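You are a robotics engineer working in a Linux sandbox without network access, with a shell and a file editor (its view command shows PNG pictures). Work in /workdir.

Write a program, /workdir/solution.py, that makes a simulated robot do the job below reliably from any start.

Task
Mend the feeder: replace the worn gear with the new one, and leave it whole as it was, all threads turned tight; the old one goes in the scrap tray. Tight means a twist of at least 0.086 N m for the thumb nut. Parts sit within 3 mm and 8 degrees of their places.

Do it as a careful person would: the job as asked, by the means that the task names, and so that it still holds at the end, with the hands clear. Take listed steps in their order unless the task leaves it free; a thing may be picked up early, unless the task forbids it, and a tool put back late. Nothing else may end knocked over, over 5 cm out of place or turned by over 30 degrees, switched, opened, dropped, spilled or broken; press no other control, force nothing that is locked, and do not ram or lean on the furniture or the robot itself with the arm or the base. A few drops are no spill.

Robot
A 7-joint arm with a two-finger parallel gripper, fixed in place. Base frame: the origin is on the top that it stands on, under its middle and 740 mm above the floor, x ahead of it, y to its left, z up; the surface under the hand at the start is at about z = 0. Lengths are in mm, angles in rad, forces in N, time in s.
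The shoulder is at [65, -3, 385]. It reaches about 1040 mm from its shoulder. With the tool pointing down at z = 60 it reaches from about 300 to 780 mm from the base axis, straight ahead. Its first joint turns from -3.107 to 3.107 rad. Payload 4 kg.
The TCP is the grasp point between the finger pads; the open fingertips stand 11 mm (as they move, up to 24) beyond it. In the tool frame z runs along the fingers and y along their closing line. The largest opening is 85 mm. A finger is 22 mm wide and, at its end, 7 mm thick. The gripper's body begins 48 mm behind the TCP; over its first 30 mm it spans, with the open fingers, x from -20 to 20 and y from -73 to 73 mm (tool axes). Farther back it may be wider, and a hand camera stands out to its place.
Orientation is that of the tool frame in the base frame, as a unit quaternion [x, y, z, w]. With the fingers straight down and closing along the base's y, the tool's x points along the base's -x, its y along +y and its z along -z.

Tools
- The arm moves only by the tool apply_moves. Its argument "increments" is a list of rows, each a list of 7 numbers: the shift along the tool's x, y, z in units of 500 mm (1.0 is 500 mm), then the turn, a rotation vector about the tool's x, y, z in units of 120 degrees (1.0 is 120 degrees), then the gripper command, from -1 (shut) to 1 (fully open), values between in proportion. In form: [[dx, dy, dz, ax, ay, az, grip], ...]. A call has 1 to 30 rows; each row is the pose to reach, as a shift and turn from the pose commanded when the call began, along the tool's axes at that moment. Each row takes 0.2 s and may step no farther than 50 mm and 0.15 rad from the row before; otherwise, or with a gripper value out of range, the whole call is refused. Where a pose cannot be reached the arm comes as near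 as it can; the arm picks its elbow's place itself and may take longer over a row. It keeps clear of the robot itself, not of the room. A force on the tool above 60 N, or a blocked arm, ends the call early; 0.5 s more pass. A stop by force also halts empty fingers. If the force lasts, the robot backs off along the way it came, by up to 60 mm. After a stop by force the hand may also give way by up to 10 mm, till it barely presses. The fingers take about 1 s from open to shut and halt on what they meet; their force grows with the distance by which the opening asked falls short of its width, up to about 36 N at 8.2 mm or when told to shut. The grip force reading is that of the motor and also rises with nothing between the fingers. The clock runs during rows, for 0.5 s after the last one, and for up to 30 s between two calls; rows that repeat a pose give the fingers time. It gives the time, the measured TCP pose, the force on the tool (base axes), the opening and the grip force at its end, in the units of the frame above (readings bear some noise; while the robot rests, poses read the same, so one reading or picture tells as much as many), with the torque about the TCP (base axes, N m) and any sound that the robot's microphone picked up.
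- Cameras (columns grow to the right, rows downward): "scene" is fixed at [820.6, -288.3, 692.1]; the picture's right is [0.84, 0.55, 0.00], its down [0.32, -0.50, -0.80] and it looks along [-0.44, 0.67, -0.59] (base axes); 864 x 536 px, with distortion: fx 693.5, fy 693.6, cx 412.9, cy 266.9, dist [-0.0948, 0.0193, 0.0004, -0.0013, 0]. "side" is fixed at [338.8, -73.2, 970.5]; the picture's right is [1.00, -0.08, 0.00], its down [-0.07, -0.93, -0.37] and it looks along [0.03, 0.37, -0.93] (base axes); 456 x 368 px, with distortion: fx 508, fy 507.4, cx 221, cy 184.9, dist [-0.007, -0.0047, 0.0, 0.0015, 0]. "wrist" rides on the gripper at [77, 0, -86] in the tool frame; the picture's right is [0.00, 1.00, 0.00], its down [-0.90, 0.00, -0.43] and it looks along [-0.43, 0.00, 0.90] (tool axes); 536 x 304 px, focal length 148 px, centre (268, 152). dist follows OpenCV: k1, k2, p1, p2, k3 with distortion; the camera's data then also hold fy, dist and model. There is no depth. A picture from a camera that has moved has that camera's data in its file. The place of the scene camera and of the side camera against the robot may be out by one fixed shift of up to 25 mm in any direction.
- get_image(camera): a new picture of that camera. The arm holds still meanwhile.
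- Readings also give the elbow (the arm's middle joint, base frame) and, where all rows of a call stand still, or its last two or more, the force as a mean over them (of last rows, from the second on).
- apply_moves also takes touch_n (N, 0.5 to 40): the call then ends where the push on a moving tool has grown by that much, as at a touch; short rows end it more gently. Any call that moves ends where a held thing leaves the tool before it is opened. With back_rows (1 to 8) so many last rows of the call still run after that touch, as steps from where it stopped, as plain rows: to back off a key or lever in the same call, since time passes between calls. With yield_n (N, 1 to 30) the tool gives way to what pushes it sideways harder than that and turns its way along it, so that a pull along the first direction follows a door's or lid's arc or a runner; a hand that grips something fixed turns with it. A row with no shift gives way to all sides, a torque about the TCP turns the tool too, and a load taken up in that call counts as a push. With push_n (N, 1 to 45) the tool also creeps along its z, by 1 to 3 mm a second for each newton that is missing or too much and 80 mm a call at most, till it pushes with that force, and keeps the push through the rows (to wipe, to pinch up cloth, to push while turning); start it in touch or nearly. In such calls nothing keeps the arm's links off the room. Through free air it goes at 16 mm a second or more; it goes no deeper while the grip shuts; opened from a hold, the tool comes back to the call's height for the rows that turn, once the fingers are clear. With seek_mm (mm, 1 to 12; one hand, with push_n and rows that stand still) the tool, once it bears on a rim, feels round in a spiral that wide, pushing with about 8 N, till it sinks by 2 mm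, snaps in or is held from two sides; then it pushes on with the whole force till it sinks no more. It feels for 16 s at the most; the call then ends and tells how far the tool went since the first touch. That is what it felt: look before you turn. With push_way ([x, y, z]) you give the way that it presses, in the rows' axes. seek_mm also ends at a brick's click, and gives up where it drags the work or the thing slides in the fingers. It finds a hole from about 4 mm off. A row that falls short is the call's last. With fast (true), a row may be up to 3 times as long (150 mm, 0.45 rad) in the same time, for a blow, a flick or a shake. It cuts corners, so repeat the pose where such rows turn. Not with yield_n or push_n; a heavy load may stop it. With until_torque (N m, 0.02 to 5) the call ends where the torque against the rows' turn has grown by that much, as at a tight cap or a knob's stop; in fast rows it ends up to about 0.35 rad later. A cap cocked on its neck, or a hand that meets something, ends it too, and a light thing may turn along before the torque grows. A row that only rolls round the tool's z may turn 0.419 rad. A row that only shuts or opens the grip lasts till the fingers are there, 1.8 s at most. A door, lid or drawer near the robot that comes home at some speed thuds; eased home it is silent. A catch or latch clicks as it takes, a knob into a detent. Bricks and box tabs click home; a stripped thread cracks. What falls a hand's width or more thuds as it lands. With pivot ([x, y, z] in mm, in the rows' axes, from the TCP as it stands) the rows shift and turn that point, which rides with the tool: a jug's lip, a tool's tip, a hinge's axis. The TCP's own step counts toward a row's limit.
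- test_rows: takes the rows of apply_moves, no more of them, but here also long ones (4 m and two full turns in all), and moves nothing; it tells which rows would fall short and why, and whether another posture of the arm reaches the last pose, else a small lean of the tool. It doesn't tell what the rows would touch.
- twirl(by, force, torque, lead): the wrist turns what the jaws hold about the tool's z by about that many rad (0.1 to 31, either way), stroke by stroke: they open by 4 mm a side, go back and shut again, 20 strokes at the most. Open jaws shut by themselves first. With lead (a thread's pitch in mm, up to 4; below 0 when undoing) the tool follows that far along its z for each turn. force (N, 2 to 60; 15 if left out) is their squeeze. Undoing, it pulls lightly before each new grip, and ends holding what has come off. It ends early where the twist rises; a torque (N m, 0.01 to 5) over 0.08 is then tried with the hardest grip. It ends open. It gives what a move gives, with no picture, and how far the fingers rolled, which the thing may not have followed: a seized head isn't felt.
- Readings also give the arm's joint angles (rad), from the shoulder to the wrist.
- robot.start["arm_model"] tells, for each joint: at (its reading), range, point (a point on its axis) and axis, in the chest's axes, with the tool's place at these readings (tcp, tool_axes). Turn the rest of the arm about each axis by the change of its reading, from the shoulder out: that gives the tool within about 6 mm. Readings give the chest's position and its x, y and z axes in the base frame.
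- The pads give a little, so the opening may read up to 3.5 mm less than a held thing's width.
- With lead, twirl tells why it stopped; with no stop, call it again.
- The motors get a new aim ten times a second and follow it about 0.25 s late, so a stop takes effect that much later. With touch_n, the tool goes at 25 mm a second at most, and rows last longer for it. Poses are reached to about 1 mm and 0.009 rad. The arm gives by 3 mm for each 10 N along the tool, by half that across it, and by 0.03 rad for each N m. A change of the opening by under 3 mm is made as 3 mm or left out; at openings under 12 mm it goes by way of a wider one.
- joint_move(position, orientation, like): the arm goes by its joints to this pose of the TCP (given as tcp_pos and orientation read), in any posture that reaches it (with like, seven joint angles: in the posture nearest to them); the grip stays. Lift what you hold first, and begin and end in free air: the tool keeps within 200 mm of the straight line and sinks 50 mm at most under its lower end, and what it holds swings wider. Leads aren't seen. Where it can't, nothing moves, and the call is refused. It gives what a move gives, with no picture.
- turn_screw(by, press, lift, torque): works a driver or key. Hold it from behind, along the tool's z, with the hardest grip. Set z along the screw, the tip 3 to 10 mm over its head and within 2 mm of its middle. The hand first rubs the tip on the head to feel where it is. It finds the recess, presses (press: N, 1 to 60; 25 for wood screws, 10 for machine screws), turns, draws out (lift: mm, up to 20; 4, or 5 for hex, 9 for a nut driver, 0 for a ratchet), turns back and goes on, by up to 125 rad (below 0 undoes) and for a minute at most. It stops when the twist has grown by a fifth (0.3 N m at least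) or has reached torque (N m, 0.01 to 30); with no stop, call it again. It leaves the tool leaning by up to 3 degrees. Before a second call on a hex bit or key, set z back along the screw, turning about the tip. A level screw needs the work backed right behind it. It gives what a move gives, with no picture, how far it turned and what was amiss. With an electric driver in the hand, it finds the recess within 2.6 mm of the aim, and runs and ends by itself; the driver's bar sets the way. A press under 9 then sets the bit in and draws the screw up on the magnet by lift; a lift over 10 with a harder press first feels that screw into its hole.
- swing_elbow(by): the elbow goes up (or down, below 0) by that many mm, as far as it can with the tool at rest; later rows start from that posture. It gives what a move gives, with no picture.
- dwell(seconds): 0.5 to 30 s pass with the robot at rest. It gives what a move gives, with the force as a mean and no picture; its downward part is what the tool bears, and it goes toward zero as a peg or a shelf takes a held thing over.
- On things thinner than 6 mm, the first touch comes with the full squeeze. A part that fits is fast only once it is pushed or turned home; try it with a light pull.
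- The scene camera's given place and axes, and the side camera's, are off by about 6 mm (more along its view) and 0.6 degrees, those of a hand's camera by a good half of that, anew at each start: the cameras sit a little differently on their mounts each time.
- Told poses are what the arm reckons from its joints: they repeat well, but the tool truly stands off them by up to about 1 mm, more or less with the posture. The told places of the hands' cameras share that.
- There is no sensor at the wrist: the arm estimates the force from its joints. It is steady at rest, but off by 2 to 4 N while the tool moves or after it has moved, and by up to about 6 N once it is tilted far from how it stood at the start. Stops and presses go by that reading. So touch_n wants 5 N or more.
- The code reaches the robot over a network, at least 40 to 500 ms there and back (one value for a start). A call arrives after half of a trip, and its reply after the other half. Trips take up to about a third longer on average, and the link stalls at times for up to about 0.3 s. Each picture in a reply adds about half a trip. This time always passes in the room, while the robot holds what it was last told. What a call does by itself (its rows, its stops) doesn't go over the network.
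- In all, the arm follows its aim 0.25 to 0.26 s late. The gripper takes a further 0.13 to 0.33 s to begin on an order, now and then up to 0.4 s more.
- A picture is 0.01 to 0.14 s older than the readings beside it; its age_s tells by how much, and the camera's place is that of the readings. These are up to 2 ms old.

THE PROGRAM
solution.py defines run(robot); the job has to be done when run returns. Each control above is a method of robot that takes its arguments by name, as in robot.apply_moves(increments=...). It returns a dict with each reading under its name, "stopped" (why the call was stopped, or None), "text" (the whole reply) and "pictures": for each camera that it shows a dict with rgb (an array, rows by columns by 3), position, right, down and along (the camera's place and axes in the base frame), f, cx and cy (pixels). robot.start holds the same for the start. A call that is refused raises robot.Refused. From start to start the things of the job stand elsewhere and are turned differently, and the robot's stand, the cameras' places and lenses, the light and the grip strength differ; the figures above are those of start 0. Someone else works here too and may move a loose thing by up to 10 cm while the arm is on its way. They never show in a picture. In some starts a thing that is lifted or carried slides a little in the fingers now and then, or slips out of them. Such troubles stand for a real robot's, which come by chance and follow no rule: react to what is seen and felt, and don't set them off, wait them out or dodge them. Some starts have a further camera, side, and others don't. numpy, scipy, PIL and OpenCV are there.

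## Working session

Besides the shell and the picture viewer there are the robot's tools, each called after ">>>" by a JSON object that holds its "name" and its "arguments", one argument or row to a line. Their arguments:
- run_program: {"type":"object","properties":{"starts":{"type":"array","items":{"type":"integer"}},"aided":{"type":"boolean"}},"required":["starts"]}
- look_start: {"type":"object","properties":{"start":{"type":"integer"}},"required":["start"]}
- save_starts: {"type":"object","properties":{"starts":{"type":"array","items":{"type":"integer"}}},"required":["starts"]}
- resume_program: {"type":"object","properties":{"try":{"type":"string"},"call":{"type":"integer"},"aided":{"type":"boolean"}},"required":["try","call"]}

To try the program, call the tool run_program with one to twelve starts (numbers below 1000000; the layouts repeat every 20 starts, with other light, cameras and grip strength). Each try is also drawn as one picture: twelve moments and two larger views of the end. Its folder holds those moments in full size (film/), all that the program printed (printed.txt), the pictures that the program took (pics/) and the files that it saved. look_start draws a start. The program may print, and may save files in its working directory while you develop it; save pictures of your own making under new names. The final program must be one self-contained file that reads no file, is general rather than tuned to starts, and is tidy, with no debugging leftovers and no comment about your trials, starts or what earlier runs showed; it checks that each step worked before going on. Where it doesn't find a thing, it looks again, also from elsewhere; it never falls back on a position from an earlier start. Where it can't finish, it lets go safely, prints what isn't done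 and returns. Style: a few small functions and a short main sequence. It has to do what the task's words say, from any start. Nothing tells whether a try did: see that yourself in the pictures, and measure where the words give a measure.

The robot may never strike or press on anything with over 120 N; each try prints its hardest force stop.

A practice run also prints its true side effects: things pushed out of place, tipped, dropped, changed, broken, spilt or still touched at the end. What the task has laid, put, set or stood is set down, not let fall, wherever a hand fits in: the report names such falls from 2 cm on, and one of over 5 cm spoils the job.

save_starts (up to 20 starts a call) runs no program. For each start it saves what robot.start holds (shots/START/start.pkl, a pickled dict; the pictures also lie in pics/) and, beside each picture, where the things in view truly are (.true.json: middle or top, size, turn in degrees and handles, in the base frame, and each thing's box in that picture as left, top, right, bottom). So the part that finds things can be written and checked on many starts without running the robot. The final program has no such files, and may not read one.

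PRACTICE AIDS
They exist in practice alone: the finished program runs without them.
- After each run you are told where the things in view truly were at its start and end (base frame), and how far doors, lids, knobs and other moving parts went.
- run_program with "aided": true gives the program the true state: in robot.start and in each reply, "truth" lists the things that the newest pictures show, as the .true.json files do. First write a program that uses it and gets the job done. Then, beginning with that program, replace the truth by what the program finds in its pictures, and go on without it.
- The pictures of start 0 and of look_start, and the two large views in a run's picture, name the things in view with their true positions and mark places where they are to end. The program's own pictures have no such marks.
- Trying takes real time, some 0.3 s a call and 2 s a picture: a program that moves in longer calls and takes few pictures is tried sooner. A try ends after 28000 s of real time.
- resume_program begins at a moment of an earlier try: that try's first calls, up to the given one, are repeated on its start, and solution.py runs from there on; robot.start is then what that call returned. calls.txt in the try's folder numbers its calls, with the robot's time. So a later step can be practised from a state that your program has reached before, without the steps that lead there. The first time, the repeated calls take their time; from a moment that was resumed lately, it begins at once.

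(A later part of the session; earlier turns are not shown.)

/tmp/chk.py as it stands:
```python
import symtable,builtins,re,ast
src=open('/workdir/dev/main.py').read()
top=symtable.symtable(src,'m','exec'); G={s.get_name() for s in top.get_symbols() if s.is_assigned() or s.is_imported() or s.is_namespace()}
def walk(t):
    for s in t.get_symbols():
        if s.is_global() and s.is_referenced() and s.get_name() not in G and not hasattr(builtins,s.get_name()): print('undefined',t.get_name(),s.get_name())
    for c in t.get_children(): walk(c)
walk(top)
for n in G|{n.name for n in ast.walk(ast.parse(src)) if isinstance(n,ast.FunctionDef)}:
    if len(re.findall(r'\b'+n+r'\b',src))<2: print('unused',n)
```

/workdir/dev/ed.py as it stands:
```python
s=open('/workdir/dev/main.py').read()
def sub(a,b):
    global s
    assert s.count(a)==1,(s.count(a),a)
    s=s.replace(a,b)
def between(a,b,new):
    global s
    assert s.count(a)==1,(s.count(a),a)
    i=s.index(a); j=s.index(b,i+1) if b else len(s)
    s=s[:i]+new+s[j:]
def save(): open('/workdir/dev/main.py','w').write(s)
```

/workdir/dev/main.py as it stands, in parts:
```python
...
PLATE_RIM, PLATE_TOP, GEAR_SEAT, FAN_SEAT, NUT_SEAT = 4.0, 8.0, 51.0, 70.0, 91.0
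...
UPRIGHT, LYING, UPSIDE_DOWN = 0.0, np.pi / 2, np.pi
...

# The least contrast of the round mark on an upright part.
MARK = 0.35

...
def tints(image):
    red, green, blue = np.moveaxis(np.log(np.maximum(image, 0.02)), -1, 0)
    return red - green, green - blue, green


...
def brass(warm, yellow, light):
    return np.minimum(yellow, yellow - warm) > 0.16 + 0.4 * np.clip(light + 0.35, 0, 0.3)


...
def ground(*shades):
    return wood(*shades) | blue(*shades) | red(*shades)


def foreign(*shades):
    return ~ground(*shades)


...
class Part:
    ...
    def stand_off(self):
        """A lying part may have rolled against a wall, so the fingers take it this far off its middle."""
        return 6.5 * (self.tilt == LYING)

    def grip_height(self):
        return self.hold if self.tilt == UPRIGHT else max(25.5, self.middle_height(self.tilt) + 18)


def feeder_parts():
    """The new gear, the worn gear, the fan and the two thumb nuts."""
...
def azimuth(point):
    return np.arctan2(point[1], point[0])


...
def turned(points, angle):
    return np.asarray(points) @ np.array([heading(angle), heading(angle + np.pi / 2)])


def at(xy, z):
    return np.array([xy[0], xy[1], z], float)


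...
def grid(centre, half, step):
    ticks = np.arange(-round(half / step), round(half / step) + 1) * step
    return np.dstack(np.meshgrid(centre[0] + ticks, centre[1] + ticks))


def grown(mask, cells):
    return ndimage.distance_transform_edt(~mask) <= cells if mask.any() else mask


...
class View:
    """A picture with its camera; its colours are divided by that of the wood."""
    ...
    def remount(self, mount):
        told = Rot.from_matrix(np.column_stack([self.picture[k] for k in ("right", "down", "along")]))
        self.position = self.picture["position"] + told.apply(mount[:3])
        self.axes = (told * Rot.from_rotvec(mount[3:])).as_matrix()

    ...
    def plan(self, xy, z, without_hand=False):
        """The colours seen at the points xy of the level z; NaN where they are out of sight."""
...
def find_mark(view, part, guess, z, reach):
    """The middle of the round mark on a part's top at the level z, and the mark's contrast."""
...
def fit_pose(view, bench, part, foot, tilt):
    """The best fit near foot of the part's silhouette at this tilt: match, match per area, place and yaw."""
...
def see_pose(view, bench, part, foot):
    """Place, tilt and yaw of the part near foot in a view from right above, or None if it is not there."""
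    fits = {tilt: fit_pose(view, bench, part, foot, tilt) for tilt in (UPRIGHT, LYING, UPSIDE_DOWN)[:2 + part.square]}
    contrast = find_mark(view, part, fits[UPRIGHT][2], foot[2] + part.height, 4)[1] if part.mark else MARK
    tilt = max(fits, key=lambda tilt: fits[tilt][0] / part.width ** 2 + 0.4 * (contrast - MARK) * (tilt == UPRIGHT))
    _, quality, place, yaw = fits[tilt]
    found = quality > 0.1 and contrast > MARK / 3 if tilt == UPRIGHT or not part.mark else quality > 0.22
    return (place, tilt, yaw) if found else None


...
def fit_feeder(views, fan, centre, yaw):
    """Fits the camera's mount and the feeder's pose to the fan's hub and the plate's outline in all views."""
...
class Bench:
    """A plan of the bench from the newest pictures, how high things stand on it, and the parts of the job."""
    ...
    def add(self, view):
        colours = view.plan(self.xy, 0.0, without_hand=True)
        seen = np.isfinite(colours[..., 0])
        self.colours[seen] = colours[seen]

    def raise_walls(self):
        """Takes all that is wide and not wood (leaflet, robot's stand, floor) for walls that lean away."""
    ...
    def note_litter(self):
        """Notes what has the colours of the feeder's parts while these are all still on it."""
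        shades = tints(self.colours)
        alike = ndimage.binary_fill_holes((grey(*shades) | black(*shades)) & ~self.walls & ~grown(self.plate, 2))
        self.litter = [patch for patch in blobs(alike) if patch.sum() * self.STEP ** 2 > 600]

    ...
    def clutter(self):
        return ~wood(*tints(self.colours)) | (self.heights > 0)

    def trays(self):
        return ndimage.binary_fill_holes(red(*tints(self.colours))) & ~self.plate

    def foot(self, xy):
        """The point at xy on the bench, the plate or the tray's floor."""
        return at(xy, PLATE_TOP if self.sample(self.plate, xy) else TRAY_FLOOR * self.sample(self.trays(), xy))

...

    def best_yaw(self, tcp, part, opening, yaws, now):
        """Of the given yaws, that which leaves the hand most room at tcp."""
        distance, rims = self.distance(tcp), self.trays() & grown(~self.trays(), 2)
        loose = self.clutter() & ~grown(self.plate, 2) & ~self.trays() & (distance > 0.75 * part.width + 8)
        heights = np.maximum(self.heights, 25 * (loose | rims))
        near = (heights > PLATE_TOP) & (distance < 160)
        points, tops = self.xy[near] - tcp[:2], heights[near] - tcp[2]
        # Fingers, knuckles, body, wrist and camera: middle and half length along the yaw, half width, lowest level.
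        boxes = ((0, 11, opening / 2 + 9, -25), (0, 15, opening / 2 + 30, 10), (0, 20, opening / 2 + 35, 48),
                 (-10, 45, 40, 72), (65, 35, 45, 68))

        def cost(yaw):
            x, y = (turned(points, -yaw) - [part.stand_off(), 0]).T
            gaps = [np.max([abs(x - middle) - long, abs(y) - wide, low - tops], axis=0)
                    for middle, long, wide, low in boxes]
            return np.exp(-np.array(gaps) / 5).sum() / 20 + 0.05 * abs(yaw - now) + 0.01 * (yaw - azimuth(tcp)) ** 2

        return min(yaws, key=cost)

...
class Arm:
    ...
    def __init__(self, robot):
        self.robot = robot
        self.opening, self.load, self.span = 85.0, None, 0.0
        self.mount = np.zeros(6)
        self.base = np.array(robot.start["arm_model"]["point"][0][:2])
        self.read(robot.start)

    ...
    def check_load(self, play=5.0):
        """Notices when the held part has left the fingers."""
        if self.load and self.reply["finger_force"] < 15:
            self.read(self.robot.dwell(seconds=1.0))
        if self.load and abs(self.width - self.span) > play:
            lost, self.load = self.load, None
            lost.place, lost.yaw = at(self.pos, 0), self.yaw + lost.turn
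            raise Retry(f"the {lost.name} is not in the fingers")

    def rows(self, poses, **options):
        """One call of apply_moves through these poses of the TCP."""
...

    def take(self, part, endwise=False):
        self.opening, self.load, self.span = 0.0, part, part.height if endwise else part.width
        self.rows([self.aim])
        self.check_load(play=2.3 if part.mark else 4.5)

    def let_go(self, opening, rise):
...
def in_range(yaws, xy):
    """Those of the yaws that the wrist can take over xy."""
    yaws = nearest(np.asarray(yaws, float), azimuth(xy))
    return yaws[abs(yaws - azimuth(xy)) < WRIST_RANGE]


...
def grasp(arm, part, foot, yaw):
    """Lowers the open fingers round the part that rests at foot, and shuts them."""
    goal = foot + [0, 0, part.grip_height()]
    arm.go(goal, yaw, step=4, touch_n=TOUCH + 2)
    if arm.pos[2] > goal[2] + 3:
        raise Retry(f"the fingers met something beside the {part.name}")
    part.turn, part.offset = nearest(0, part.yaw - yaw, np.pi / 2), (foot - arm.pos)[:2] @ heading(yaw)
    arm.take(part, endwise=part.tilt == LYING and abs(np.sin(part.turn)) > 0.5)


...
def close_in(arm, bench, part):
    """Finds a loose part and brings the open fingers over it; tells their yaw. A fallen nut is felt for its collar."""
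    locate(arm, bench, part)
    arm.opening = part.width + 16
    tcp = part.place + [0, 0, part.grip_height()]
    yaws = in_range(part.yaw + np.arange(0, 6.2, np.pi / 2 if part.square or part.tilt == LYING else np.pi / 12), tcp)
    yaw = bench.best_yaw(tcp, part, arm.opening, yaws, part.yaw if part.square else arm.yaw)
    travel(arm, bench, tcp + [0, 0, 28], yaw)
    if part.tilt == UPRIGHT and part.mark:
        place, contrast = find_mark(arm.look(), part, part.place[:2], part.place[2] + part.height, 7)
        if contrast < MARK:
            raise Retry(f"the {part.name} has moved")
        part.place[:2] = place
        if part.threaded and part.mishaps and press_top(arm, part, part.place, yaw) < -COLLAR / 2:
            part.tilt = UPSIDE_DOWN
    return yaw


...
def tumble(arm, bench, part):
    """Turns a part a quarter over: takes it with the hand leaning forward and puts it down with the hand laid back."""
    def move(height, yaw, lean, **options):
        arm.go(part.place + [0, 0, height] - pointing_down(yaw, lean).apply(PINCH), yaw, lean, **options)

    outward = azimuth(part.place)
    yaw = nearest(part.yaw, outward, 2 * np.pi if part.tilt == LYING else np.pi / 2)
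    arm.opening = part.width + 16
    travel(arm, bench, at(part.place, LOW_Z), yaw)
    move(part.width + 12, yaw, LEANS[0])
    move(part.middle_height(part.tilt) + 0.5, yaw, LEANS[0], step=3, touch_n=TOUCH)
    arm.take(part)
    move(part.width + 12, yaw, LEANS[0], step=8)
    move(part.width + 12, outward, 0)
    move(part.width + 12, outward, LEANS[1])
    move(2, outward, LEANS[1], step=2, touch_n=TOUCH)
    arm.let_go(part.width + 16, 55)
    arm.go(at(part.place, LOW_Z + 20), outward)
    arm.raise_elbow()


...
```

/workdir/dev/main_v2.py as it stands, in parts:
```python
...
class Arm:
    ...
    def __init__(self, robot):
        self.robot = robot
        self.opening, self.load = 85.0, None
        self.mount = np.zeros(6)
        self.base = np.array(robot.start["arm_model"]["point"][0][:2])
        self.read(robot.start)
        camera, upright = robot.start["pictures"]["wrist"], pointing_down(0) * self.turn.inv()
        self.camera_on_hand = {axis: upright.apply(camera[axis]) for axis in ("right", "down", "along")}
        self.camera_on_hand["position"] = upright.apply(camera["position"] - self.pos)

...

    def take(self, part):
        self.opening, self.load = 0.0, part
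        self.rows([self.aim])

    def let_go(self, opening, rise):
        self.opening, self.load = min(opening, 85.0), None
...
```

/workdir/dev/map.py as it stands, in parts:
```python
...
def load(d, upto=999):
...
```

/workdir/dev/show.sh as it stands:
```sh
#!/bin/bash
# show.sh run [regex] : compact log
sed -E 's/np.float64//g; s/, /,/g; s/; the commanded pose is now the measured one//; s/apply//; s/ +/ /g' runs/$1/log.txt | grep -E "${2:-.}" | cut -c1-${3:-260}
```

>>> {"name": "run_program", "arguments": {
  "starts": [1372,867,160,463,1675,1978],
  "aided": true
}}

```text
start 1372: the program ran to its end; ended at 1086 s after 236 calls; force stops 0; side effects: none; picture: runs/036_start1372/film.png
truly, at the start (base frame, mm): new gear middle [573.0, -263.0, 8.0], turned -4.0 degrees; cooling fan middle [502.0, -78.0, 81.0], turned -45.0 degrees; thumb nut middle [524.0, -78.0, 98.0], turned -45.0 degrees; thumb nut middle [480.0, -78.0, 98.0], turned -45.0 degrees; scrap tray top [711.0, -138.0, 4.0], turned -45.0 degrees
truly, at the end (base frame, mm): new gear middle [502.0, -78.0, 59.0], turned -91.0 degrees; cooling fan middle [502.0, -78.0, 80.0], turned -45.0 degrees; thumb nut middle [524.0, -78.0, 98.0], turned 120.0 degrees; thumb nut middle [480.0, -78.0, 98.0], turned 126.0 degrees; worn gear middle [706.0, -143.0, 12.0], turned 39.0 degrees; scrap tray top [711.0, -138.0, 4.0], turned -45.0 degrees; leaflet middle [570.0, 151.0, 133.0], turned -29.0 degrees; scrap tray middle [711.0, -138.0, 13.0], turned -45.0 degrees
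litter [(3276, [626.0, -199.0]), (2484, [29.0, 198.0])]
first nut  [ 0.1 -0. ] 0
no room second nut
second nut  [ 0.2 -0.2] 0
fan  [ 0.2 -1. ] 0
worn gear [3.  1.6] 90
done

start 867: the program ran to its end; ended at 1077 s after 323 calls; force stops 0; side effects: none; picture: runs/036_start867/film.png
truly, at the start (base frame, mm): new gear middle [603.0, 181.0, 8.0], turned -64.0 degrees; cooling fan middle [510.0, 250.0, 81.0], turned 0.0 degrees; thumb nut middle [526.0, 265.0, 98.0], turned 0.0 degrees; thumb nut middle [495.0, 234.0, 98.0], turned 0.0 degrees; scrap tray top [662.0, 346.0, 4.0], turned 82.0 degrees
truly, at the end (base frame, mm): new gear middle [510.0, 250.0, 59.0], turned -45.0 degrees; cooling fan middle [511.0, 250.0, 81.0], turned 0.0 degrees; thumb nut middle [526.0, 265.0, 98.0], turned 10.0 degrees; thumb nut middle [579.0, 224.0, 9.0], turned -140.0 degrees; worn gear middle [662.0, 344.0, 12.0], turned -1.0 degrees; scrap tray top [662.0, 346.0, 4.0], turned 82.0 degrees; scrap tray middle [662.0, 346.0, 13.0], turned 82.0 degrees; leaflet middle [339.0, 475.0, 133.0], turned 7.0 degrees
litter [(765, [33.0, 158.0]), (3312, [682.0, 249.0])]
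first nut  [-1.3  0.7] 0
second nut lay [-45.7 -19.5] 90
no room fan
fan  [-0.9 -0.8] 0
worn gear [-0.6  0.3] 0
Again: the fingers met something beside the second nut.
Again: the fingers met something beside the second nut.
Again: the fingers met something beside the second nut.
Again: the fingers met something beside the second nut.
Again: the fingers met something beside the second nut.
Again: the fingers met something beside the second nut.
Again: the fingers met something beside the second nut.
Again: the fingers met something beside the second nut.
d(f"too many mishaps with the {part.name}")
<run_path>.Failed: too many mishaps with the second nut

start 160: the program ran to its end; ended at 1168 s after 268 calls; force stops 0; side effects: none; picture: runs/036_start160/film.png
truly, at the start (base frame, mm): new gear middle [573.0, 242.0, 8.0], turned 66.0 degrees; cooling fan middle [460.0, 300.0, 81.0], turned 0.0 degrees; thumb nut middle [476.0, 315.0, 98.0], turned 0.0 degrees; thumb nut middle [444.0, 284.0, 98.0], turned 0.0 degrees; scrap tray top [625.0, 380.0, 4.0], turned 165.0 degrees
truly, at the end (base frame, mm): new gear middle [460.0, 300.0, 59.0], turned 1.0 degrees; cooling fan middle [461.0, 301.0, 80.0], turned 0.0 degrees; thumb nut middle [475.0, 315.0, 98.0], turned 173.0 degrees; thumb nut middle [444.0, 284.0, 98.0], turned -178.0 degrees; worn gear middle [626.0, 380.0, 12.0], turned 75.0 degrees; scrap tray top [626.0, 380.0, 4.0], turned 165.0 degrees; leaflet middle [252.0, 514.0, 133.0], turned -6.0 degrees; scrap tray middle [626.0, 380.0, 13.0], turned 165.0 degrees
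litter [(3240, [632.0, 301.0])]
first nut  [10.4 -6.2] 90
no room second nut
second nut  [-0.2  0. ] 0
no room fan
fan  [-0.   1.3] 0
worn gear [-0.2 -0.2] 0
done

start 463: the program ran to its end; ended at 1174 s after 251 calls; force stops 0; side effects: none; picture: runs/036_start463/film.png
truly, at the start (base frame, mm): new gear middle [161.0, 439.0, 8.0], turned -26.0 degrees; cooling fan middle [148.0, 573.0, 81.0], turned 45.0 degrees; thumb nut middle [148.0, 595.0, 98.0], turned 45.0 degrees; thumb nut middle [148.0, 551.0, 98.0], turned 45.0 degrees; scrap tray top [319.0, 610.0, 4.0], turned -71.0 degrees; leaflet middle [-137.0, 580.0, 133.0], turned 31.0 degrees
truly, at the end (base frame, mm): new gear middle [148.0, 573.0, 59.0], turned -89.0 degrees; cooling fan middle [148.0, 574.0, 80.0], turned 45.0 degrees; thumb nut middle [148.0, 595.0, 98.0], turned -117.0 degrees; thumb nut middle [148.0, 551.0, 98.0], turned -116.0 degrees; worn gear middle [319.0, 610.0, 12.0], turned 15.0 degrees; scrap tray top [320.0, 610.0, 4.0], turned -71.0 degrees; leaflet middle [-137.0, 580.0, 133.0], turned 31.0 degrees; scrap tray middle [320.0, 610.0, 13.0], turned -71.0 degrees
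litter [(3141, [268.0, 695.0])]
first nut  [-0.3  0.1] 0
no room second nut
second nut lay [-0.6  0.1] 0
no room fan
fan  [-1.3 -0.1] 0
worn gear [-0.3 -0.1] 0
Again: the new gear is not in the fingers.
done

start 1675: the program ran to its end; ended at 1447 s after 485 calls; force stops 0; side effects: none; picture: runs/036_start1675/film.png
truly, at the start (base frame, mm): new gear middle [492.0, 353.0, 8.0], turned 31.0 degrees; cooling fan middle [460.0, 250.0, 81.0], turned 0.0 degrees; thumb nut middle [476.0, 265.0, 98.0], turned 0.0 degrees; thumb nut middle [445.0, 234.0, 98.0], turned 0.0 degrees; worn gear middle [460.0, 250.0, 59.0], turned 0.0 degrees; scrap tray top [650.0, 355.0, 4.0], turned 0.0 degrees
truly, at the end (base frame, mm): new gear middle [460.0, 250.0, 59.0], turned 45.0 degrees; cooling fan middle [460.0, 250.0, 80.0], turned 0.0 degrees; thumb nut middle [476.0, 265.0, 98.0], turned -168.0 degrees; thumb nut middle [445.0, 234.0, 98.0], turned -91.0 degrees; worn gear middle [651.0, 355.0, 12.0], turned 90.0 degrees; scrap tray top [650.0, 355.0, 4.0], turned 0.0 degrees; leaflet middle [342.0, 511.0, 133.0], turned -4.0 degrees; scrap tray middle [650.0, 355.0, 13.0], turned 0.0 degrees
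litter [(3321, [632.0, 248.0])]
first nut  [ 0.3 -0.9] 0
second nut lay [ 23.2 -16.2] 0
no room fan
fan  [-0.2 -0.8] 0
worn gear [-0.3  0.2] 0
Again: the new gear is not in the fingers.
Again: the new gear was not found.
Again: the new gear was not found.
Again: the new gear was not found.
done

start 1978: the program ran to its end; ended at 1233 s after 303 calls; force stops 0; side effects: none; picture: runs/036_start1978/film.png
truly, at the start (base frame, mm): new gear middle [291.0, 343.0, 8.0], turned -121.0 degrees; cooling fan middle [460.0, 300.0, 81.0], turned 0.0 degrees; thumb nut middle [476.0, 315.0, 98.0], turned 0.0 degrees; thumb nut middle [445.0, 284.0, 98.0], turned 0.0 degrees; scrap tray top [441.0, 194.0, 4.0], turned 174.0 degrees; scrap tray middle [441.0, 194.0, 13.0], turned 174.0 degrees
truly, at the end (base frame, mm): new gear middle [460.0, 300.0, 59.0], turned -122.0 degrees; cooling fan middle [460.0, 300.0, 80.0], turned 0.0 degrees; thumb nut middle [476.0, 315.0, 98.0], turned 44.0 degrees; thumb nut middle [445.0, 284.0, 98.0], turned -164.0 degrees; worn gear middle [441.0, 195.0, 12.0], turned 180.0 degrees; scrap tray top [441.0, 194.0, 4.0], turned 174.0 degrees; scrap tray middle [441.0, 194.0, 13.0], turned 174.0 degrees; leaflet middle [360.0, 503.0, 133.0], turned -1.0 degrees
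litter [(3168, [631.0, 299.0])]
first nut  [-13.3  -4.2] 90
second nut lay [12.5  1.8] 90
fan  [-1.7 -0.5] 0
worn gear [-1.1  0.1] 0
done
```

```bash
cd /workdir && dev/show.sh 036_start867 'see second|grasp<pick_up<fetch|AGAIN|travel<close_in' 200 | tail -24; echo; dev/show.sh 036_start1675 'see new|left the tool|AGAIN|grasp<pick_up|v0.. look_down<look_closely<inspect' 175 | awk '/left the tool/{f=1} f' | head -48
```

```text
 # see second nut [579.51 222.78 0. ] (array([578.01,224.28, 0. ]),90,310)
 # see second nut [579.07 223.34 0. ] (array([578.07,224.34, 0. ]),90,310)
274 2 travel<close_in<fetch t988 p[529.2,164.3,150.5] y50.8 tl[-0. -0.3] F[0.4,1.2,-2.7] Tz-0.15 w32.8/0 j3 -0.2 j7 0.4 
275 15 travel<close_in<fetch t992 p[578.7,224.6,149.8] y-49.9 tl[0. 0.1] F[0.4,0.0,0.1] Tz-0.13 w32.8/0 j3 0.2 j7 -1.1 
276 20 travel<close_in<fetch t996 p[578.2,224.0,54.5] y-50.1 tl[0. 0.1] F[0.3,-0.2,0.2] Tz0.05 w32.8/0 j3 0.2 j7 -1.1 {'touch_n': 12.0} 
277 8 grasp<pick_up<fetch t999 p[582.4,220.1,31.5] y-50.1 tl[0. 0.1] F[-0.5,-0.6,1.2] Tz0.01 w32.8/0 j3 0.2 j7 -1.1 {'touch_n': 8.0} STOP stopped in row 8: the force on the tool changed by as much as 
 # see second nut [578.68 224.28 0. ] (array([578.18,224.28, 0. ]),90,310)
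 # see second nut [579.41 223.01 0. ] (array([578.41,224.51, 0. ]),90,310)
288 2 travel<close_in<fetch t1013 p[529.1,164.9,150.1] y50.9 tl[ 0.2 -0.2] F[0.8,-0.1,-2.2] Tz-0.21 w32.8/0 j3 -0.2 j7 0.4 
289 15 travel<close_in<fetch t1017 p[578.7,224.8,150.0] y-50.2 tl[0. 0.1] F[-1.2,-0.8,-0.5] Tz-0.1 w32.8/0 j3 0.2 j7 -1.1 
290 20 travel<close_in<fetch t1022 p[578.2,224.4,54.0] y-50.1 tl[0. 0.1] F[0.5,-1.6,1.2] Tz0.03 w32.8/0 j3 0.2 j7 -1.1 {'touch_n': 12.0} 
291 8 grasp<pick_up<fetch t1024 p[581.7,220.3,31.2] y-50.1 tl[0. 0.1] F[-0.5,-0.4,2.6] Tz-0.04 w32.8/1 j3 0.2 j7 -1.1 {'touch_n': 8.0} STOP stopped in row 8: the force on the tool changed by as much a
 # see second nut [579.51 222.78 0. ] (array([578.51,224.28, 0. ]),90,310)
 # see second nut [579.51 222.78 0. ] (array([578.51,224.28, 0. ]),90,310)
302 1 travel<close_in<fetch t1038 p[529.6,164.3,150.4] y50.6 tl[-0.4 0.1] F[0.4,0.5,-1.0] Tz-0.18 w32.8/0 j3 -0.2 j7 0.4 
303 15 travel<close_in<fetch t1042 p[578.8,224.4,149.9] y-50.3 tl[-0.2 0.2] F[0.1,-1.0,-2.0] Tz-0.11 w32.8/0 j3 0.2 j7 -1.1 
304 20 travel<close_in<fetch t1047 p[578.8,224.4,54.3] y-50.1 tl[-0.2 0.2] F[-1.6,0.1,1.4] Tz0.08 w32.8/0 j3 0.2 j7 -1.1 {'touch_n': 12.0} 
305 8 grasp<pick_up<fetch t1049 p[582.5,220.3,31.3] y-50.1 tl[-0.2 0.2] F[-0.2,-0.2,1.6] Tz0.12 w32.8/0 j3 0.2 j7 -1.1 {'touch_n': 8.0} STOP stopped in row 8: the force on the tool changed by as much 
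 # see second nut [579.73 222.22 0. ] (array([578.23,224.22, 0. ]),90,310)
 # see second nut [579.18 222.67 0. ] (array([578.18,224.17, 0. ]),90,310)
318 2 travel<close_in<fetch t1065 p[565.5,148.0,150.3] y80.6 tl[-0. -0.2] F[-1.9,1.2,-2.3] Tz-0.12 w32.8/0 j3 -0.4 j7 0.8 
319 19 travel<close_in<fetch t1070 p[577.8,224.5,149.2] y-49.9 tl[ 0. -0.] F[0.4,-1.0,-1.9] Tz-0.1 w32.8/0 j3 0.2 j7 -1.1 
320 20 travel<close_in<fetch t1074 p[578.3,224.6,54.4] y-49.8 tl[0. 0.1] F[0.2,-0.7,0.7] Tz0.08 w32.8/0 j3 0.2 j7 -1.1 {'touch_n': 12.0} 
321 8 grasp<pick_up<fetch t1077 p[582.4,219.6,31.5] y-49.8 tl[ 0. -0.] F[-1.7,-0.3,1.1] Tz0.02 w32.8/0 j3 0.2 j7 -1.1 {'touch_n': 8.0} STOP stopped in row 8: the force on the tool changed by as much a
```

```bash
cd /workdir && cat dev/crop.py
```

```text
import sys; sys.path.insert(0,'dev')
from map import *
rows=[]
for a in sys.argv[2:]:
    d,P,ns=a.split(':'); P=np.array(eval(P),float); half=int(sys.argv[1])
    b,D,m=load('runs/'+d,12); t1=[];t2=[]
    for n in ns.split(','):
        v=View(D[int(n)-1]['pic'],m); u=tuple(map(float,v.pixels(P)))
        im=cv2.getRectSubPix(v.picture['rgb'][...,::-1].copy(),(2*half,2*half),u)
        t1.append(cv2.resize(im,(200,200),interpolation=cv2.INTER_CUBIC))
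        c=np.dstack([cv2.resize(cv2.getRectSubPix(v.image[...,k].astype(np.float32).copy(),(2*half,2*half),u),(200,200),interpolation=cv2.INTER_CUBIC) for k in range(3)])
        sh=tints(c); t2.append((np.dstack([grey(*sh),ground(*sh),~ground(*sh)&~grey(*sh)])*[255,90,255]).astype(np.uint8))
        print(d,n,round(np.linalg.norm(v.position-P)))
    rows.append(np.hstack(t1+t2))
cv2.imwrite('/tmp/a.png',np.vstack(rows))
```

```bash
cd /workdir && dev/show.sh 036_start1675 '.' 200 | grep -n -m1 -B14 AGAIN | cut -c1-210; dev/show.sh 036_start1675 'see new|AGAIN' 150 | head -40; dev/show.sh 036_start1675 ' v[0-9]{3} ' 400 | grep -o "^ *[0-9]* v[0-9]*\|('new'[^)]*)" | tr '\n' ' ' | sed 's/ \([0-9]* v\)/\n\1/g' | awk '{k=$3; if (k!=p) print; p=k}' | head -30
```

```text
 # see new gear [491.99 353.15 0. ] (array([491.99,352.65, 0. ]),0,0)
 # see new gear [415.98 358.31 0. ] (array([415.48,358.31, 0. ]),90,150)
 # see new gear [415.62 358.41 0. ] (array([415.62,357.91, 0. ]),90,160)
 # see new gear [574.14 12.95 0. ] None
 # see new gear [574.5 10.72 0. ] None
 # see new gear [574.14 11.93 0. ] None
 # see new gear [574.64 12.06 0. ] None
 # see new gear [573.39 11.93 0. ] (array([573.89, 10.43, 0. ]),90,160)
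 # see new gear [573.21 11.37 0. ] (array([573.21, 10.87, 0. ]),90,160)
 # see new gear [693.44 96.48 0. ] None
 # see new gear [693.54 96.11 0. ] None
 # see new gear [694.33 96.31 0. ] (array([694.33, 95.31, 0. ]),90,160)
 # see new gear [694.14 96.5 0. ] (array([694.14, 95. , 0. ]),90,160)
 # see new gear [574.78 41.04 0. ] (array([575.28, 40.54, 0. ]),90,150)
 # see new gear [572.34 39.31 0. ] (array([572.34, 39.81, 0. ]),0,0)
3 v001 ('new',492,353,8,31,0) 
69 v013 
410 v085 ('new',460,250,59,45,0)
```

```bash
cd /workdir && dev/show.sh 036_start1675 '.' 150 | awk '/see new gear \[491/{f=1} f' | grep -E "see new|take<|set_down<|v0|STOP" | cut -c1-130 | head -60
```

```text
 # see new gear [491.99 353.15 0. ] (array([491.99,352.65, 0. ]),0,0)
139 v024 close_in<fetch<mount
141 1 take<grasp<pick_up t610 p[491.9,352.3,31.4] y-45.0 tl[-0.1 0. ] F[0.2,-1.8,1.2] Tz0.08 w12.4/30 j3 0.2 j7 -1.2 
144 7 travel<fit_on<mount t614 p[472.2,287.5,150.5] y-16.9 tl[0.2 0.3] F[0.8,-1.6,0.1] Tz-0.09 w0.0/24 j3 0.1 j7 -0.8 {'heard': 't
150 v025 look_down<look_closely<on_seat
152 v026 look_down<look_closely<inspect
155 v027 look_down<look_closely<inspect
 # see new gear [415.98 358.31 0. ] (array([415.48,358.31, 0. ]),90,150)
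157 v028 look_down<look_closely<inspect
 # see new gear [415.62 358.41 0. ] (array([415.62,357.91, 0. ]),90,160)
161 1 take<grasp<pick_up t635 p[421.7,355.6,25.8] y-20.0 tl[0. 0.2] F[0.2,-2.2,0.5] Tz-0.13 w11.6/30 j3 0.1 j7 -0.9 
166 v029 put_by<fetch<mount
167 2 travel<set_down<put_by t645 p[580.2,8.9,44.0] y-20.1 tl[ 0.1 -0.1] F[-0.2,-1.1,1.2] Tz0.02 w11.6/30 j3 0.1 j7 -0.2 
168 14 set_down<put_by<fetch t648 p[579.7,9.1,25.6] y-20.1 tl[ 0.1 -0.1] F[0.5,-2.5,1.0] Tz0.01 w11.6/30 j3 0.1 j7 -0.2 {'touch_n'
169 1 let_go<set_down<put_by t649 p[579.7,9.1,25.6] y-20.1 tl[ 0.1 -0.1] F[0.9,-2.3,0.6] Tz-0.01 w25.6/0 j3 0.1 j7 -0.2 
170 5 let_go<set_down<put_by t651 p[580.4,8.9,61.0] y-20.1 tl[ 0.1 -0.1] F[1.0,-2.8,0.3] Tz-0.25 w25.6/0 j3 0.1 j7 -0.2 
173 v030 look_down<look_closely<inspect
 # see new gear [574.14 12.95 0. ] None
175 v031 look_down<look_closely<inspect
 # see new gear [574.5 10.72 0. ] None
178 v032 look_down<look_closely<looks_round
181 v033 look_down<look_closely<inspect
184 v034 survey<looks_round<locate
186 v035 survey<looks_round<locate
188 v036 survey<looks_round<locate
190 v037 look_down<look_closely<looks_round
192 v038 look_down<look_closely<looks_round
194 v039 look_down<look_closely<looks_round
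196 v040 look_down<look_closely<looks_round
198 v041 look_down<look_closely<looks_round
200 v042 look_down<look_closely<looks_round
206 v043 look_down<look_closely<inspect
 # see new gear [574.14 11.93 0. ] None
208 v044 look_down<look_closely<inspect
 # see new gear [574.64 12.06 0. ] None
211 v045 look_down<look_closely<looks_round
214 v046 survey<looks_round<locate
216 v047 survey<looks_round<locate
218 v048 survey<looks_round<locate
220 v049 look_down<look_closely<looks_round
222 v050 look_down<look_closely<looks_round
224 v051 look_down<look_closely<looks_round
226 v052 look_down<look_closely<looks_round
228 v053 look_down<look_closely<looks_round
230 v054 look_down<look_closely<looks_round
236 v055 look_down<look_closely<inspect
 # see new gear [573.39 11.93 0. ] (array([573.89, 10.43, 0. ]),90,160)
238 v056 look_down<look_closely<inspect
 # see new gear [573.21 11.37 0. ] (array([573.21, 10.87, 0. ]),90,160)
242 1 take<grasp<pick_up t742 p[579.7,8.8,25.8] y-20.3 tl[ 0.3 -0.1] F[1.5,-2.7,1.9] Tz-0.04 w11.6/30 j3 0.3 j7 0.1 
246 v057 put_by<fetch<mount
247 2 travel<set_down<put_by t748 p[699.9,94.0,43.8] y-20.3 tl[ 0.2 -0.2] F[0.1,-2.1,1.6] Tz-0.03 w11.6/30 j3 0.4 j7 -0.2 
248 14 set_down<put_by<fetch t752 p[700.4,93.3,25.6] y-20.3 tl[ 0.2 -0.2] F[0.1,-1.5,0.2] Tz-0.05 w11.6/30 j3 0.4 j7 -0.2 {'touch_
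249 1 let_go<set_down<put_by t753 p[700.3,93.3,25.5] y-20.3 tl[ 0.2 -0.2] F[0.4,-1.7,-0.2] Tz-0.04 w25.6/0 j3 0.4 j7 -0.2 
250 5 let_go<set_down<put_by t754 p[699.9,93.5,60.0] y-20.3 tl[ 0.2 -0.2] F[0.6,-0.9,-1.0] Tz-0.07 w25.6/0 j3 0.4 j7 -0.2 
253 v058 look_down<look_closely<inspect
 # see new gear [693.44 96.48 0. ] None
255 v059 look_down<look_closely<inspect
 # see new gear [693.54 96.11 0. ] None
258 v060 look_down<look_closely<looks_round
```

```bash
cd /workdir && cat dev/map.py | head -30; cat > dev/t31.py <<'EOF'
import sys,glob,pickle,numpy as np,cv2
sys.path.insert(0,'/workdir/dev')
import main as M
D=[pickle.load(open(f,'rb')) for f in sorted(glob.glob('runs/036_start1675/v0*.pkl'))]
parts=M.feeder_parts(); V=[M.View(d['pic']) for d in D]
mount,c,y,s=M.fit_feeder(V[2:8],parts[2],np.array([460.,250]),0.)
b=M.Bench(c,y,parts)
for v in V: v.remount(mount)
for v in V[8:11]: b.add(v)
b.raise_walls(); b.note_litter(); ims=[]
for n,P in ((27,(415.5,358.3)),(30,(574,11)),(31,(574,11)),(43,(574,11)),(55,(574,11)),(58,(694,95))):
    v=V[n-1]; foot=M.at(P,0)
    f={t:M.fit_pose(v,b,parts[0],foot,t) for t in (0.,M.LYING)}
    print(n,[(round(float(x[0])),round(float(x[1]),2)) for x in f.values()], M.find_mark(v,parts[0],f[0.][2],15,4)[1])
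    c=v.plan(M.grid(foot,18,0.18),0.); sh=M.tints(c)
    ims.append(np.vstack([np.nan_to_num(c)*[190,150,95],np.dstack([M.brass(*sh)*255,M.ground(*sh)*90,M.foreign(*sh)*255])]).clip(0,255))
cv2.imwrite('/tmp/a.png',np.hstack(ims)[...,::-1])
EOF
python3 dev/t31.py
```

```text
import sys, pickle, glob, re, cv2, numpy as np
sys.path.insert(0,'dev'); from main import *
def load(d, upto=999):
    L=open(d+'/log.txt').read()
    f=np.array(re.search(r'# fit \[(.*?)\]',L,re.S)[1].split(),float)
    D=[pickle.load(open(p,'rb')) for p in sorted(glob.glob(d+'/v0*.pkl')+glob.glob(d+'/v1*.pkl'))]
    parts=feeder_parts()
    mv=[View(x['pic']) for x in D if x['who'].startswith('measure')]
    mount,c,yaw,_=fit_feeder(mv,parts[2],f[6:8],f[8])
    b=Bench(c,yaw,parts); n=0
    for x in D[:upto]:
        if re.match('survey|look_down|put_by',x['who']):
            b.add(View(x['pic'],mount))
            if x['who'].startswith('survey'):
                n+=1
                if n==3: b.raise_walls()
    return b,D,mount
if __name__=='__main__':
    tiles=[]
    for a in sys.argv[1:]:
        d,n=a.split(':'); b,D,m=load('runs/'+d,int(n))
        im=np.clip(np.nan_to_num(b.colours)*[170,140,95],0,255).astype(np.uint8)[...,::-1].copy()
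        im[b.walls]=im[b.walls]//2+np.uint8([0,60,0])
        im=cv2.resize(im,None,fx=2,fy=2,interpolation=cv2.INTER_NEAREST)
        for p,c in zip(b.parts[:4],((0,255,255),(0,0,0),(255,0,255),(255,255,255))):
            for s in b.sightings(p,4): cv2.circle(im,tuple(((s-b.xy[0,0])/1.5).astype(int).tolist()),9+2*b.parts.index(p),c,1)
        tiles.append(im[::-1])
    cv2.imwrite('/tmp/a.png',np.hstack(tiles))
27 [(43, 0.35), (50, 0.26)] 0.23931652
30 [(36, 0.29), (35, 0.18)] 0.19558111
31 [(41, 0.34), (41, 0.21)] 0.27643016
43 [(42, 0.34), (42, 0.22)] 0.24087542
55 [(47, 0.39), (48, 0.25)] 0.21993868
58 [(42, 0.34), (41, 0.21)] 0.20983721[ WARN:0@2.297] global loadsave.cpp:1063 imwrite_ Unsupported depth image for selected encoder is fallbacked to CV_8U.
```

View /tmp/a.png

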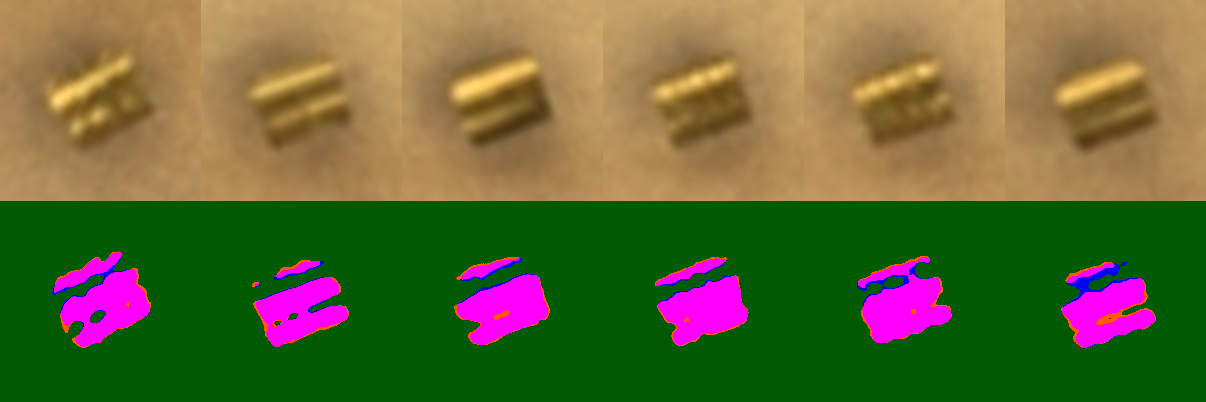

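```bash
cd /workdir && python3 - <<'EOF'
import glob,re,collections,numpy as np
C=collections.defaultdict(list)
for f in glob.glob('runs/0[23]*/log.txt'):
    n=int(f[5:8])
    if n<25: continue
    for l in open(f):
        l=l.replace('np.float64','')
        m=re.match(r'\s*# (pose|close) (new gear|worn gear|fan|first nut|second nut) (.*)',l)
        if not m: continue
        v=[float(x) for x in re.findall(r'-?\d+\.?\d*(?:e-?\d+)?',m[3])]; name=m[2].split()[-1] if 'nut' in m[2] else m[2]
        if m[1]=='close': C[name,'close contrast'].append(v[-1])
        elif n>=29:
            k='up' if v[-3]==0 else 'not up'
            C[name,k+' contrast'].append(v[-1]); C[name,k+' quality'+(' plate' if v[-4]==8 else '')].append(v[-7])
for k in sorted(C):
    a=np.sort(C[k]); print(k,len(a),a[:7].round(2),'..',a[-4:].round(2))
EOF
```

```text
('fan', 'close contrast') 48 [0.01 0.02 0.03 0.72 0.76 0.79 0.79] .. [0.94 0.97 0.99 1.02]
('fan', 'not up contrast') 2 [-0.02 -0.01] .. [-0.02 -0.01]
('fan', 'not up quality') 2 [-0.3 -0.3] .. [-0.3 -0.3]
('fan', 'up contrast') 51 [0.   0.   0.05 0.1  0.1  0.16 0.26] .. [1.26 1.47 3.32 3.49]
('fan', 'up quality') 51 [-7.71e+02 -7.66e+02  2.80e-01  2.80e-01  2.80e-01  2.90e-01  2.90e-01] .. [698. 707. 716. 732.]
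('new gear', 'close contrast') 55 [0.01 0.1  0.16 0.64 0.65 0.66 0.66] .. [1.57 1.59 1.61 1.64]
('new gear', 'not up contrast') 3 [0.17 0.18 0.21] .. [0.17 0.18 0.21]
('new gear', 'not up quality') 3 [0.39 0.4  0.41] .. [0.39 0.4  0.41]
('new gear', 'up contrast') 41 [0. 0. 0. 0. 0. 0. 0.] .. [1.27 1.38 1.45 1.52]
('new gear', 'up quality') 41 [0.26 0.28 0.32 0.35 0.37 0.37 0.37] .. [59. 59. 85. 90.]
('nut', 'close contrast') 89 [0.02 0.02 0.02 0.03 0.51 0.52 0.53] .. [1.69 1.7  1.71 1.74]
('nut', 'not up contrast') 22 [-0.04 -0.   -0.    0.    0.02  0.03  0.05] .. [0.36 0.37 0.38 0.4 ]
('nut', 'not up quality') 17 [0.33 0.34 0.35 0.36 0.36 0.37 0.4 ] .. [ 0.44  0.45  0.46 12.  ]
('nut', 'not up quality plate') 5 [0.15 0.16 0.16 0.17 0.18] .. [0.16 0.16 0.17 0.18]
('nut', 'up contrast') 110 [0. 0. 0. 0. 0. 0. 0.] .. [1.69 1.71 1.72 1.73]
('nut', 'up quality') 110 [0.42 0.44 0.45 0.45 0.45 0.46 0.46] .. [135. 135. 136. 139.]
('worn gear', 'not up contrast') 64 [0.35 0.35 0.35 0.35 0.35 0.35 0.35] .. [0.35 0.35 0.35 0.35]
('worn gear', 'not up quality') 64 [0.11 0.13 0.14 0.16 0.16 0.17 0.17] .. [0.29 0.29 0.36 0.36]
('worn gear', 'up contrast') 35 [0.   0.35 0.35 0.35 0.35 0.35 0.35] .. [0.35 0.35 0.35 0.35]
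('worn gear', 'up quality') 35 [0.09 0.14 0.15 0.17 0.2  0.2  0.2 ] .. [ 0.36  0.39  0.43 44.  ]
```

```bash
cd /workdir/dev && cat > /tmp/e.py <<'EOF'
from ed import *
sub('''# The least contrast of the round mark on an upright part.
MARK = 0.35''','''# The contrast of the round mark on a part's top that speaks for its standing upright.
MARK = 0.4''')
sub('''    found = quality > 0.1 and contrast > MARK / 3 if tilt == UPRIGHT or not part.mark else quality > 0.22
    return (place, tilt, yaw) if found else None
''','''    if tilt == UPRIGHT or not part.mark:
        found = quality > 0.1 and contrast > 0.3 * MARK
    else:
        found = quality > (0.22 if foot[2] == PLATE_TOP else 0.12)
    return (place, tilt, yaw) if found else None
''')
sub('''        if contrast < MARK:''','''        if contrast < 0.7 * MARK:''')
sub('''    def grip_height(self):
''','''    def spans(self):
        """The least and the most width between the fingers; lying, it may be taken across, endwise or askew."""
        if self.tilt == LYING or not self.mark:
            return min(self.width, self.height), np.hypot(self.width, self.height)
        return self.width, self.width

    def grip_height(self):
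''')
sub('''        self.opening, self.load, self.span = 85.0, None, 0.0
''','''        self.opening, self.load = 85.0, None
''')
sub('''        if self.load and abs(self.width - self.span) > play:
''','''        if self.load and abs(self.width - np.clip(self.width, *self.load.spans())) > play:
''')
sub('''    def take(self, part, endwise=False):
        self.opening, self.load, self.span = 0.0, part, part.height if endwise else part.width
        self.rows([self.aim])
        self.check_load(play=2.3 if part.mark else 4.5)
''','''    def take(self, part):
        self.opening, self.load = 0.0, part
        self.rows([self.aim])
        self.check_load(play=2.3)
''')
sub('''    arm.take(part, endwise=part.tilt == LYING and abs(np.sin(part.turn)) > 0.5)
''','''    arm.take(part)
''')
sub('''        near = (heights > PLATE_TOP) & (distance < 160)
''','''        near = (heights > tcp[2] - part.grip_height() + 1) & (distance < 160)
''')
sub('''    def best_yaw(self, tcp, part, opening, yaws, now):
        """Of the given yaws, that which leaves the hand most room at tcp."""''','''    def best_yaw(self, tcp, part, opening, yaws, now):
        """Of the given yaws, that which leaves the hand most room at tcp; a lying part is best taken squarely."""''')
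sub('''            return np.exp(-np.array(gaps) / 5).sum() / 20 + 0.05 * abs(yaw - now) + 0.01 * (yaw - azimuth(tcp)) ** 2
''','''            askew = abs(np.sin(2 * (yaw - part.yaw))) * (part.tilt == LYING)
            return (np.exp(-np.array(gaps) / 5).sum() / 20 + 0.8 * askew
                    + 0.05 * abs(yaw - now) + 0.01 * (yaw - azimuth(tcp)) ** 2)
''')
sub('''np.pi / 2 if part.square or part.tilt == LYING else np.pi / 12), tcp)''','''np.pi / 2 if part.square else np.pi / 12), tcp)''')
save()
EOF
PYTHONPATH=. python3 /tmp/e.py; python3 /tmp/chk.py; awk 'length>120{print NR": "$0}' main.py; cd ..; cat >> dev/t31.py <<'EOF'
nut=parts[3]; nut.tilt=M.LYING
for dx in (68.5,72,76):
  out=[]
  for yaw in range(0,180,20):
    nut.yaw=np.radians(yaw); tcp=M.at(c0+[dx,-25],nut.grip_height())
    out.append((yaw,round(np.degrees(b.best_yaw(tcp,nut,33,M.in_range(nut.yaw+np.arange(0,6.2,np.pi/12),tcp),0.8)))))
  print(dx,out)
EOF
sed -i 's/^b=M.Bench(c,y,parts)/b=M.Bench(c,y,parts); c0=c/' dev/t31.py; python3 dev/t31.py 2>&1 | tail -3
```

```text
unused run
68.5 [(0, -15), (20, -25), (40, -20), (60, -15), (80, -10), (100, -20), (120, -15), (140, -25), (160, -20)]
72 [(0, -15), (20, -10), (40, -20), (60, -15), (80, -10), (100, -20), (120, -15), (140, -25), (160, -20)]
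76 [(0, -15), (20, -10), (40, -20), (60, -15), (80, -10), (100, -20), (120, -15), (140, -25), (160, -20)]
```

```bash
cd /workdir && cat >> dev/t31.py <<'EOF'
def terms(self,tcp,part,opening,yaw,L=5):
    distance, rims = self.distance(tcp), self.trays() & M.grown(~self.trays(), 2)
    loose = self.clutter() & ~M.grown(self.plate, 2) & ~self.trays() & (distance > 0.75 * part.width + 8)
    heights = np.maximum(self.heights, 25 * (loose | rims))
    near = (heights > tcp[2] - part.grip_height() + 1) & (distance < 160)
    points, tops = self.xy[near] - tcp[:2], heights[near] - tcp[2]
    boxes = ((0, 11, opening / 2 + 9, -25), (0, 15, opening / 2 + 30, 10), (0, 20, opening / 2 + 35, 48),(-10, 45, 40, 72), (65, 35, 45, 68))
    x, y = (M.turned(points, -yaw) - [part.stand_off(), 0]).T
    gaps = np.array([np.max([abs(x - middle) - long, abs(y) - wide, low - tops], axis=0) for middle, long, wide, low in boxes])
    return (np.exp(-gaps/L).sum(1)/20).round(2), gaps.min(1).round(1)
for dxy in ([68.5,-25],[0,-51],[40,-51]):
    tcp=M.at(c0+dxy,nut.grip_height()); print(dxy)
    for yaw in np.array([-45,-30,-15,0,15,30])-90*(dxy[1]<-50): print(yaw,*terms(b,tcp,nut,33,np.radians(yaw)))
EOF
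python3 dev/t31.py 2>&1 | tail -21
```

```text
[68.5, -25]
-45 [2.77 0.8  0.26 7.83 0.  ] [-6.5  2.5 16.5 -7.5 47.5]
-30 [1.48 0.33 0.21 4.68 0.  ] [-5.6  7.9 16.5 -7.5 52.9]
-15 [0.89 0.24 0.21 3.93 0.  ] [-0.7  8.9 16.5 -7.2 53.9]
0 [0.94 0.5  0.29 7.03 0.  ] [ 4.   6.  16.5 -7.5 51. ]
15 [1.44 2.09 0.41 8.21 0.  ] [-2.  -4.1 14.9 -7.5 40.9]
30 [2.4  7.14 0.81 6.78 0.  ] [ -5.1 -11.4   2.8  -7.5  36.5]
[0, -51]
-135 [ 3.87 26.79  5.72 29.72  0.  ] [ -8.5 -14.9  -9.3  -7.5  36.5]
-120 [ 2.27 15.97  1.53 31.76  0.  ] [ -5.4 -14.3  -0.6  -7.5  36.5]
-105 [ 1.43  5.68  0.8  32.82  0.  ] [-1.2 -9.1  4.5 -7.5 36.5]
-90 [ 1.16  2.74  0.66 32.06  0.  ] [ 4.5  0.5  7.5 -7.5 45.5]
-75 [ 1.43  5.68  0.8  32.82  0.  ] [-1.2 -9.1  4.5 -7.5 36.5]
-60 [ 2.27 15.97  1.53 31.76  0.  ] [ -5.4 -14.3  -0.6  -7.5  36.5]
[40, -51]
-135 [ 3.8  26.72 15.55  3.87  0.05] [ -7.8 -14.4 -14.7  -7.5  14.6]
-120 [2.240e+00 1.681e+01 6.570e+00 7.740e+00 1.000e-02] [ -4.7 -14.7 -11.6  -7.5  29.4]
-105 [ 1.35  5.93  2.11 12.69  0.  ] [-1.5 -8.6 -4.3 -7.5 36.5]
-90 [ 0.9   1.89  0.59 14.96  0.  ] [ 4.5  0.5  7.5 -7.5 45.5]
-75 [ 0.94  0.75  0.34 15.3   0.  ] [-1.   1.2 14.8 -7.5 46.2]
-60 [ 1.69  0.6   0.26 13.05  0.  ] [-5.2  1.3 16.5 -7.5 46.3]
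```

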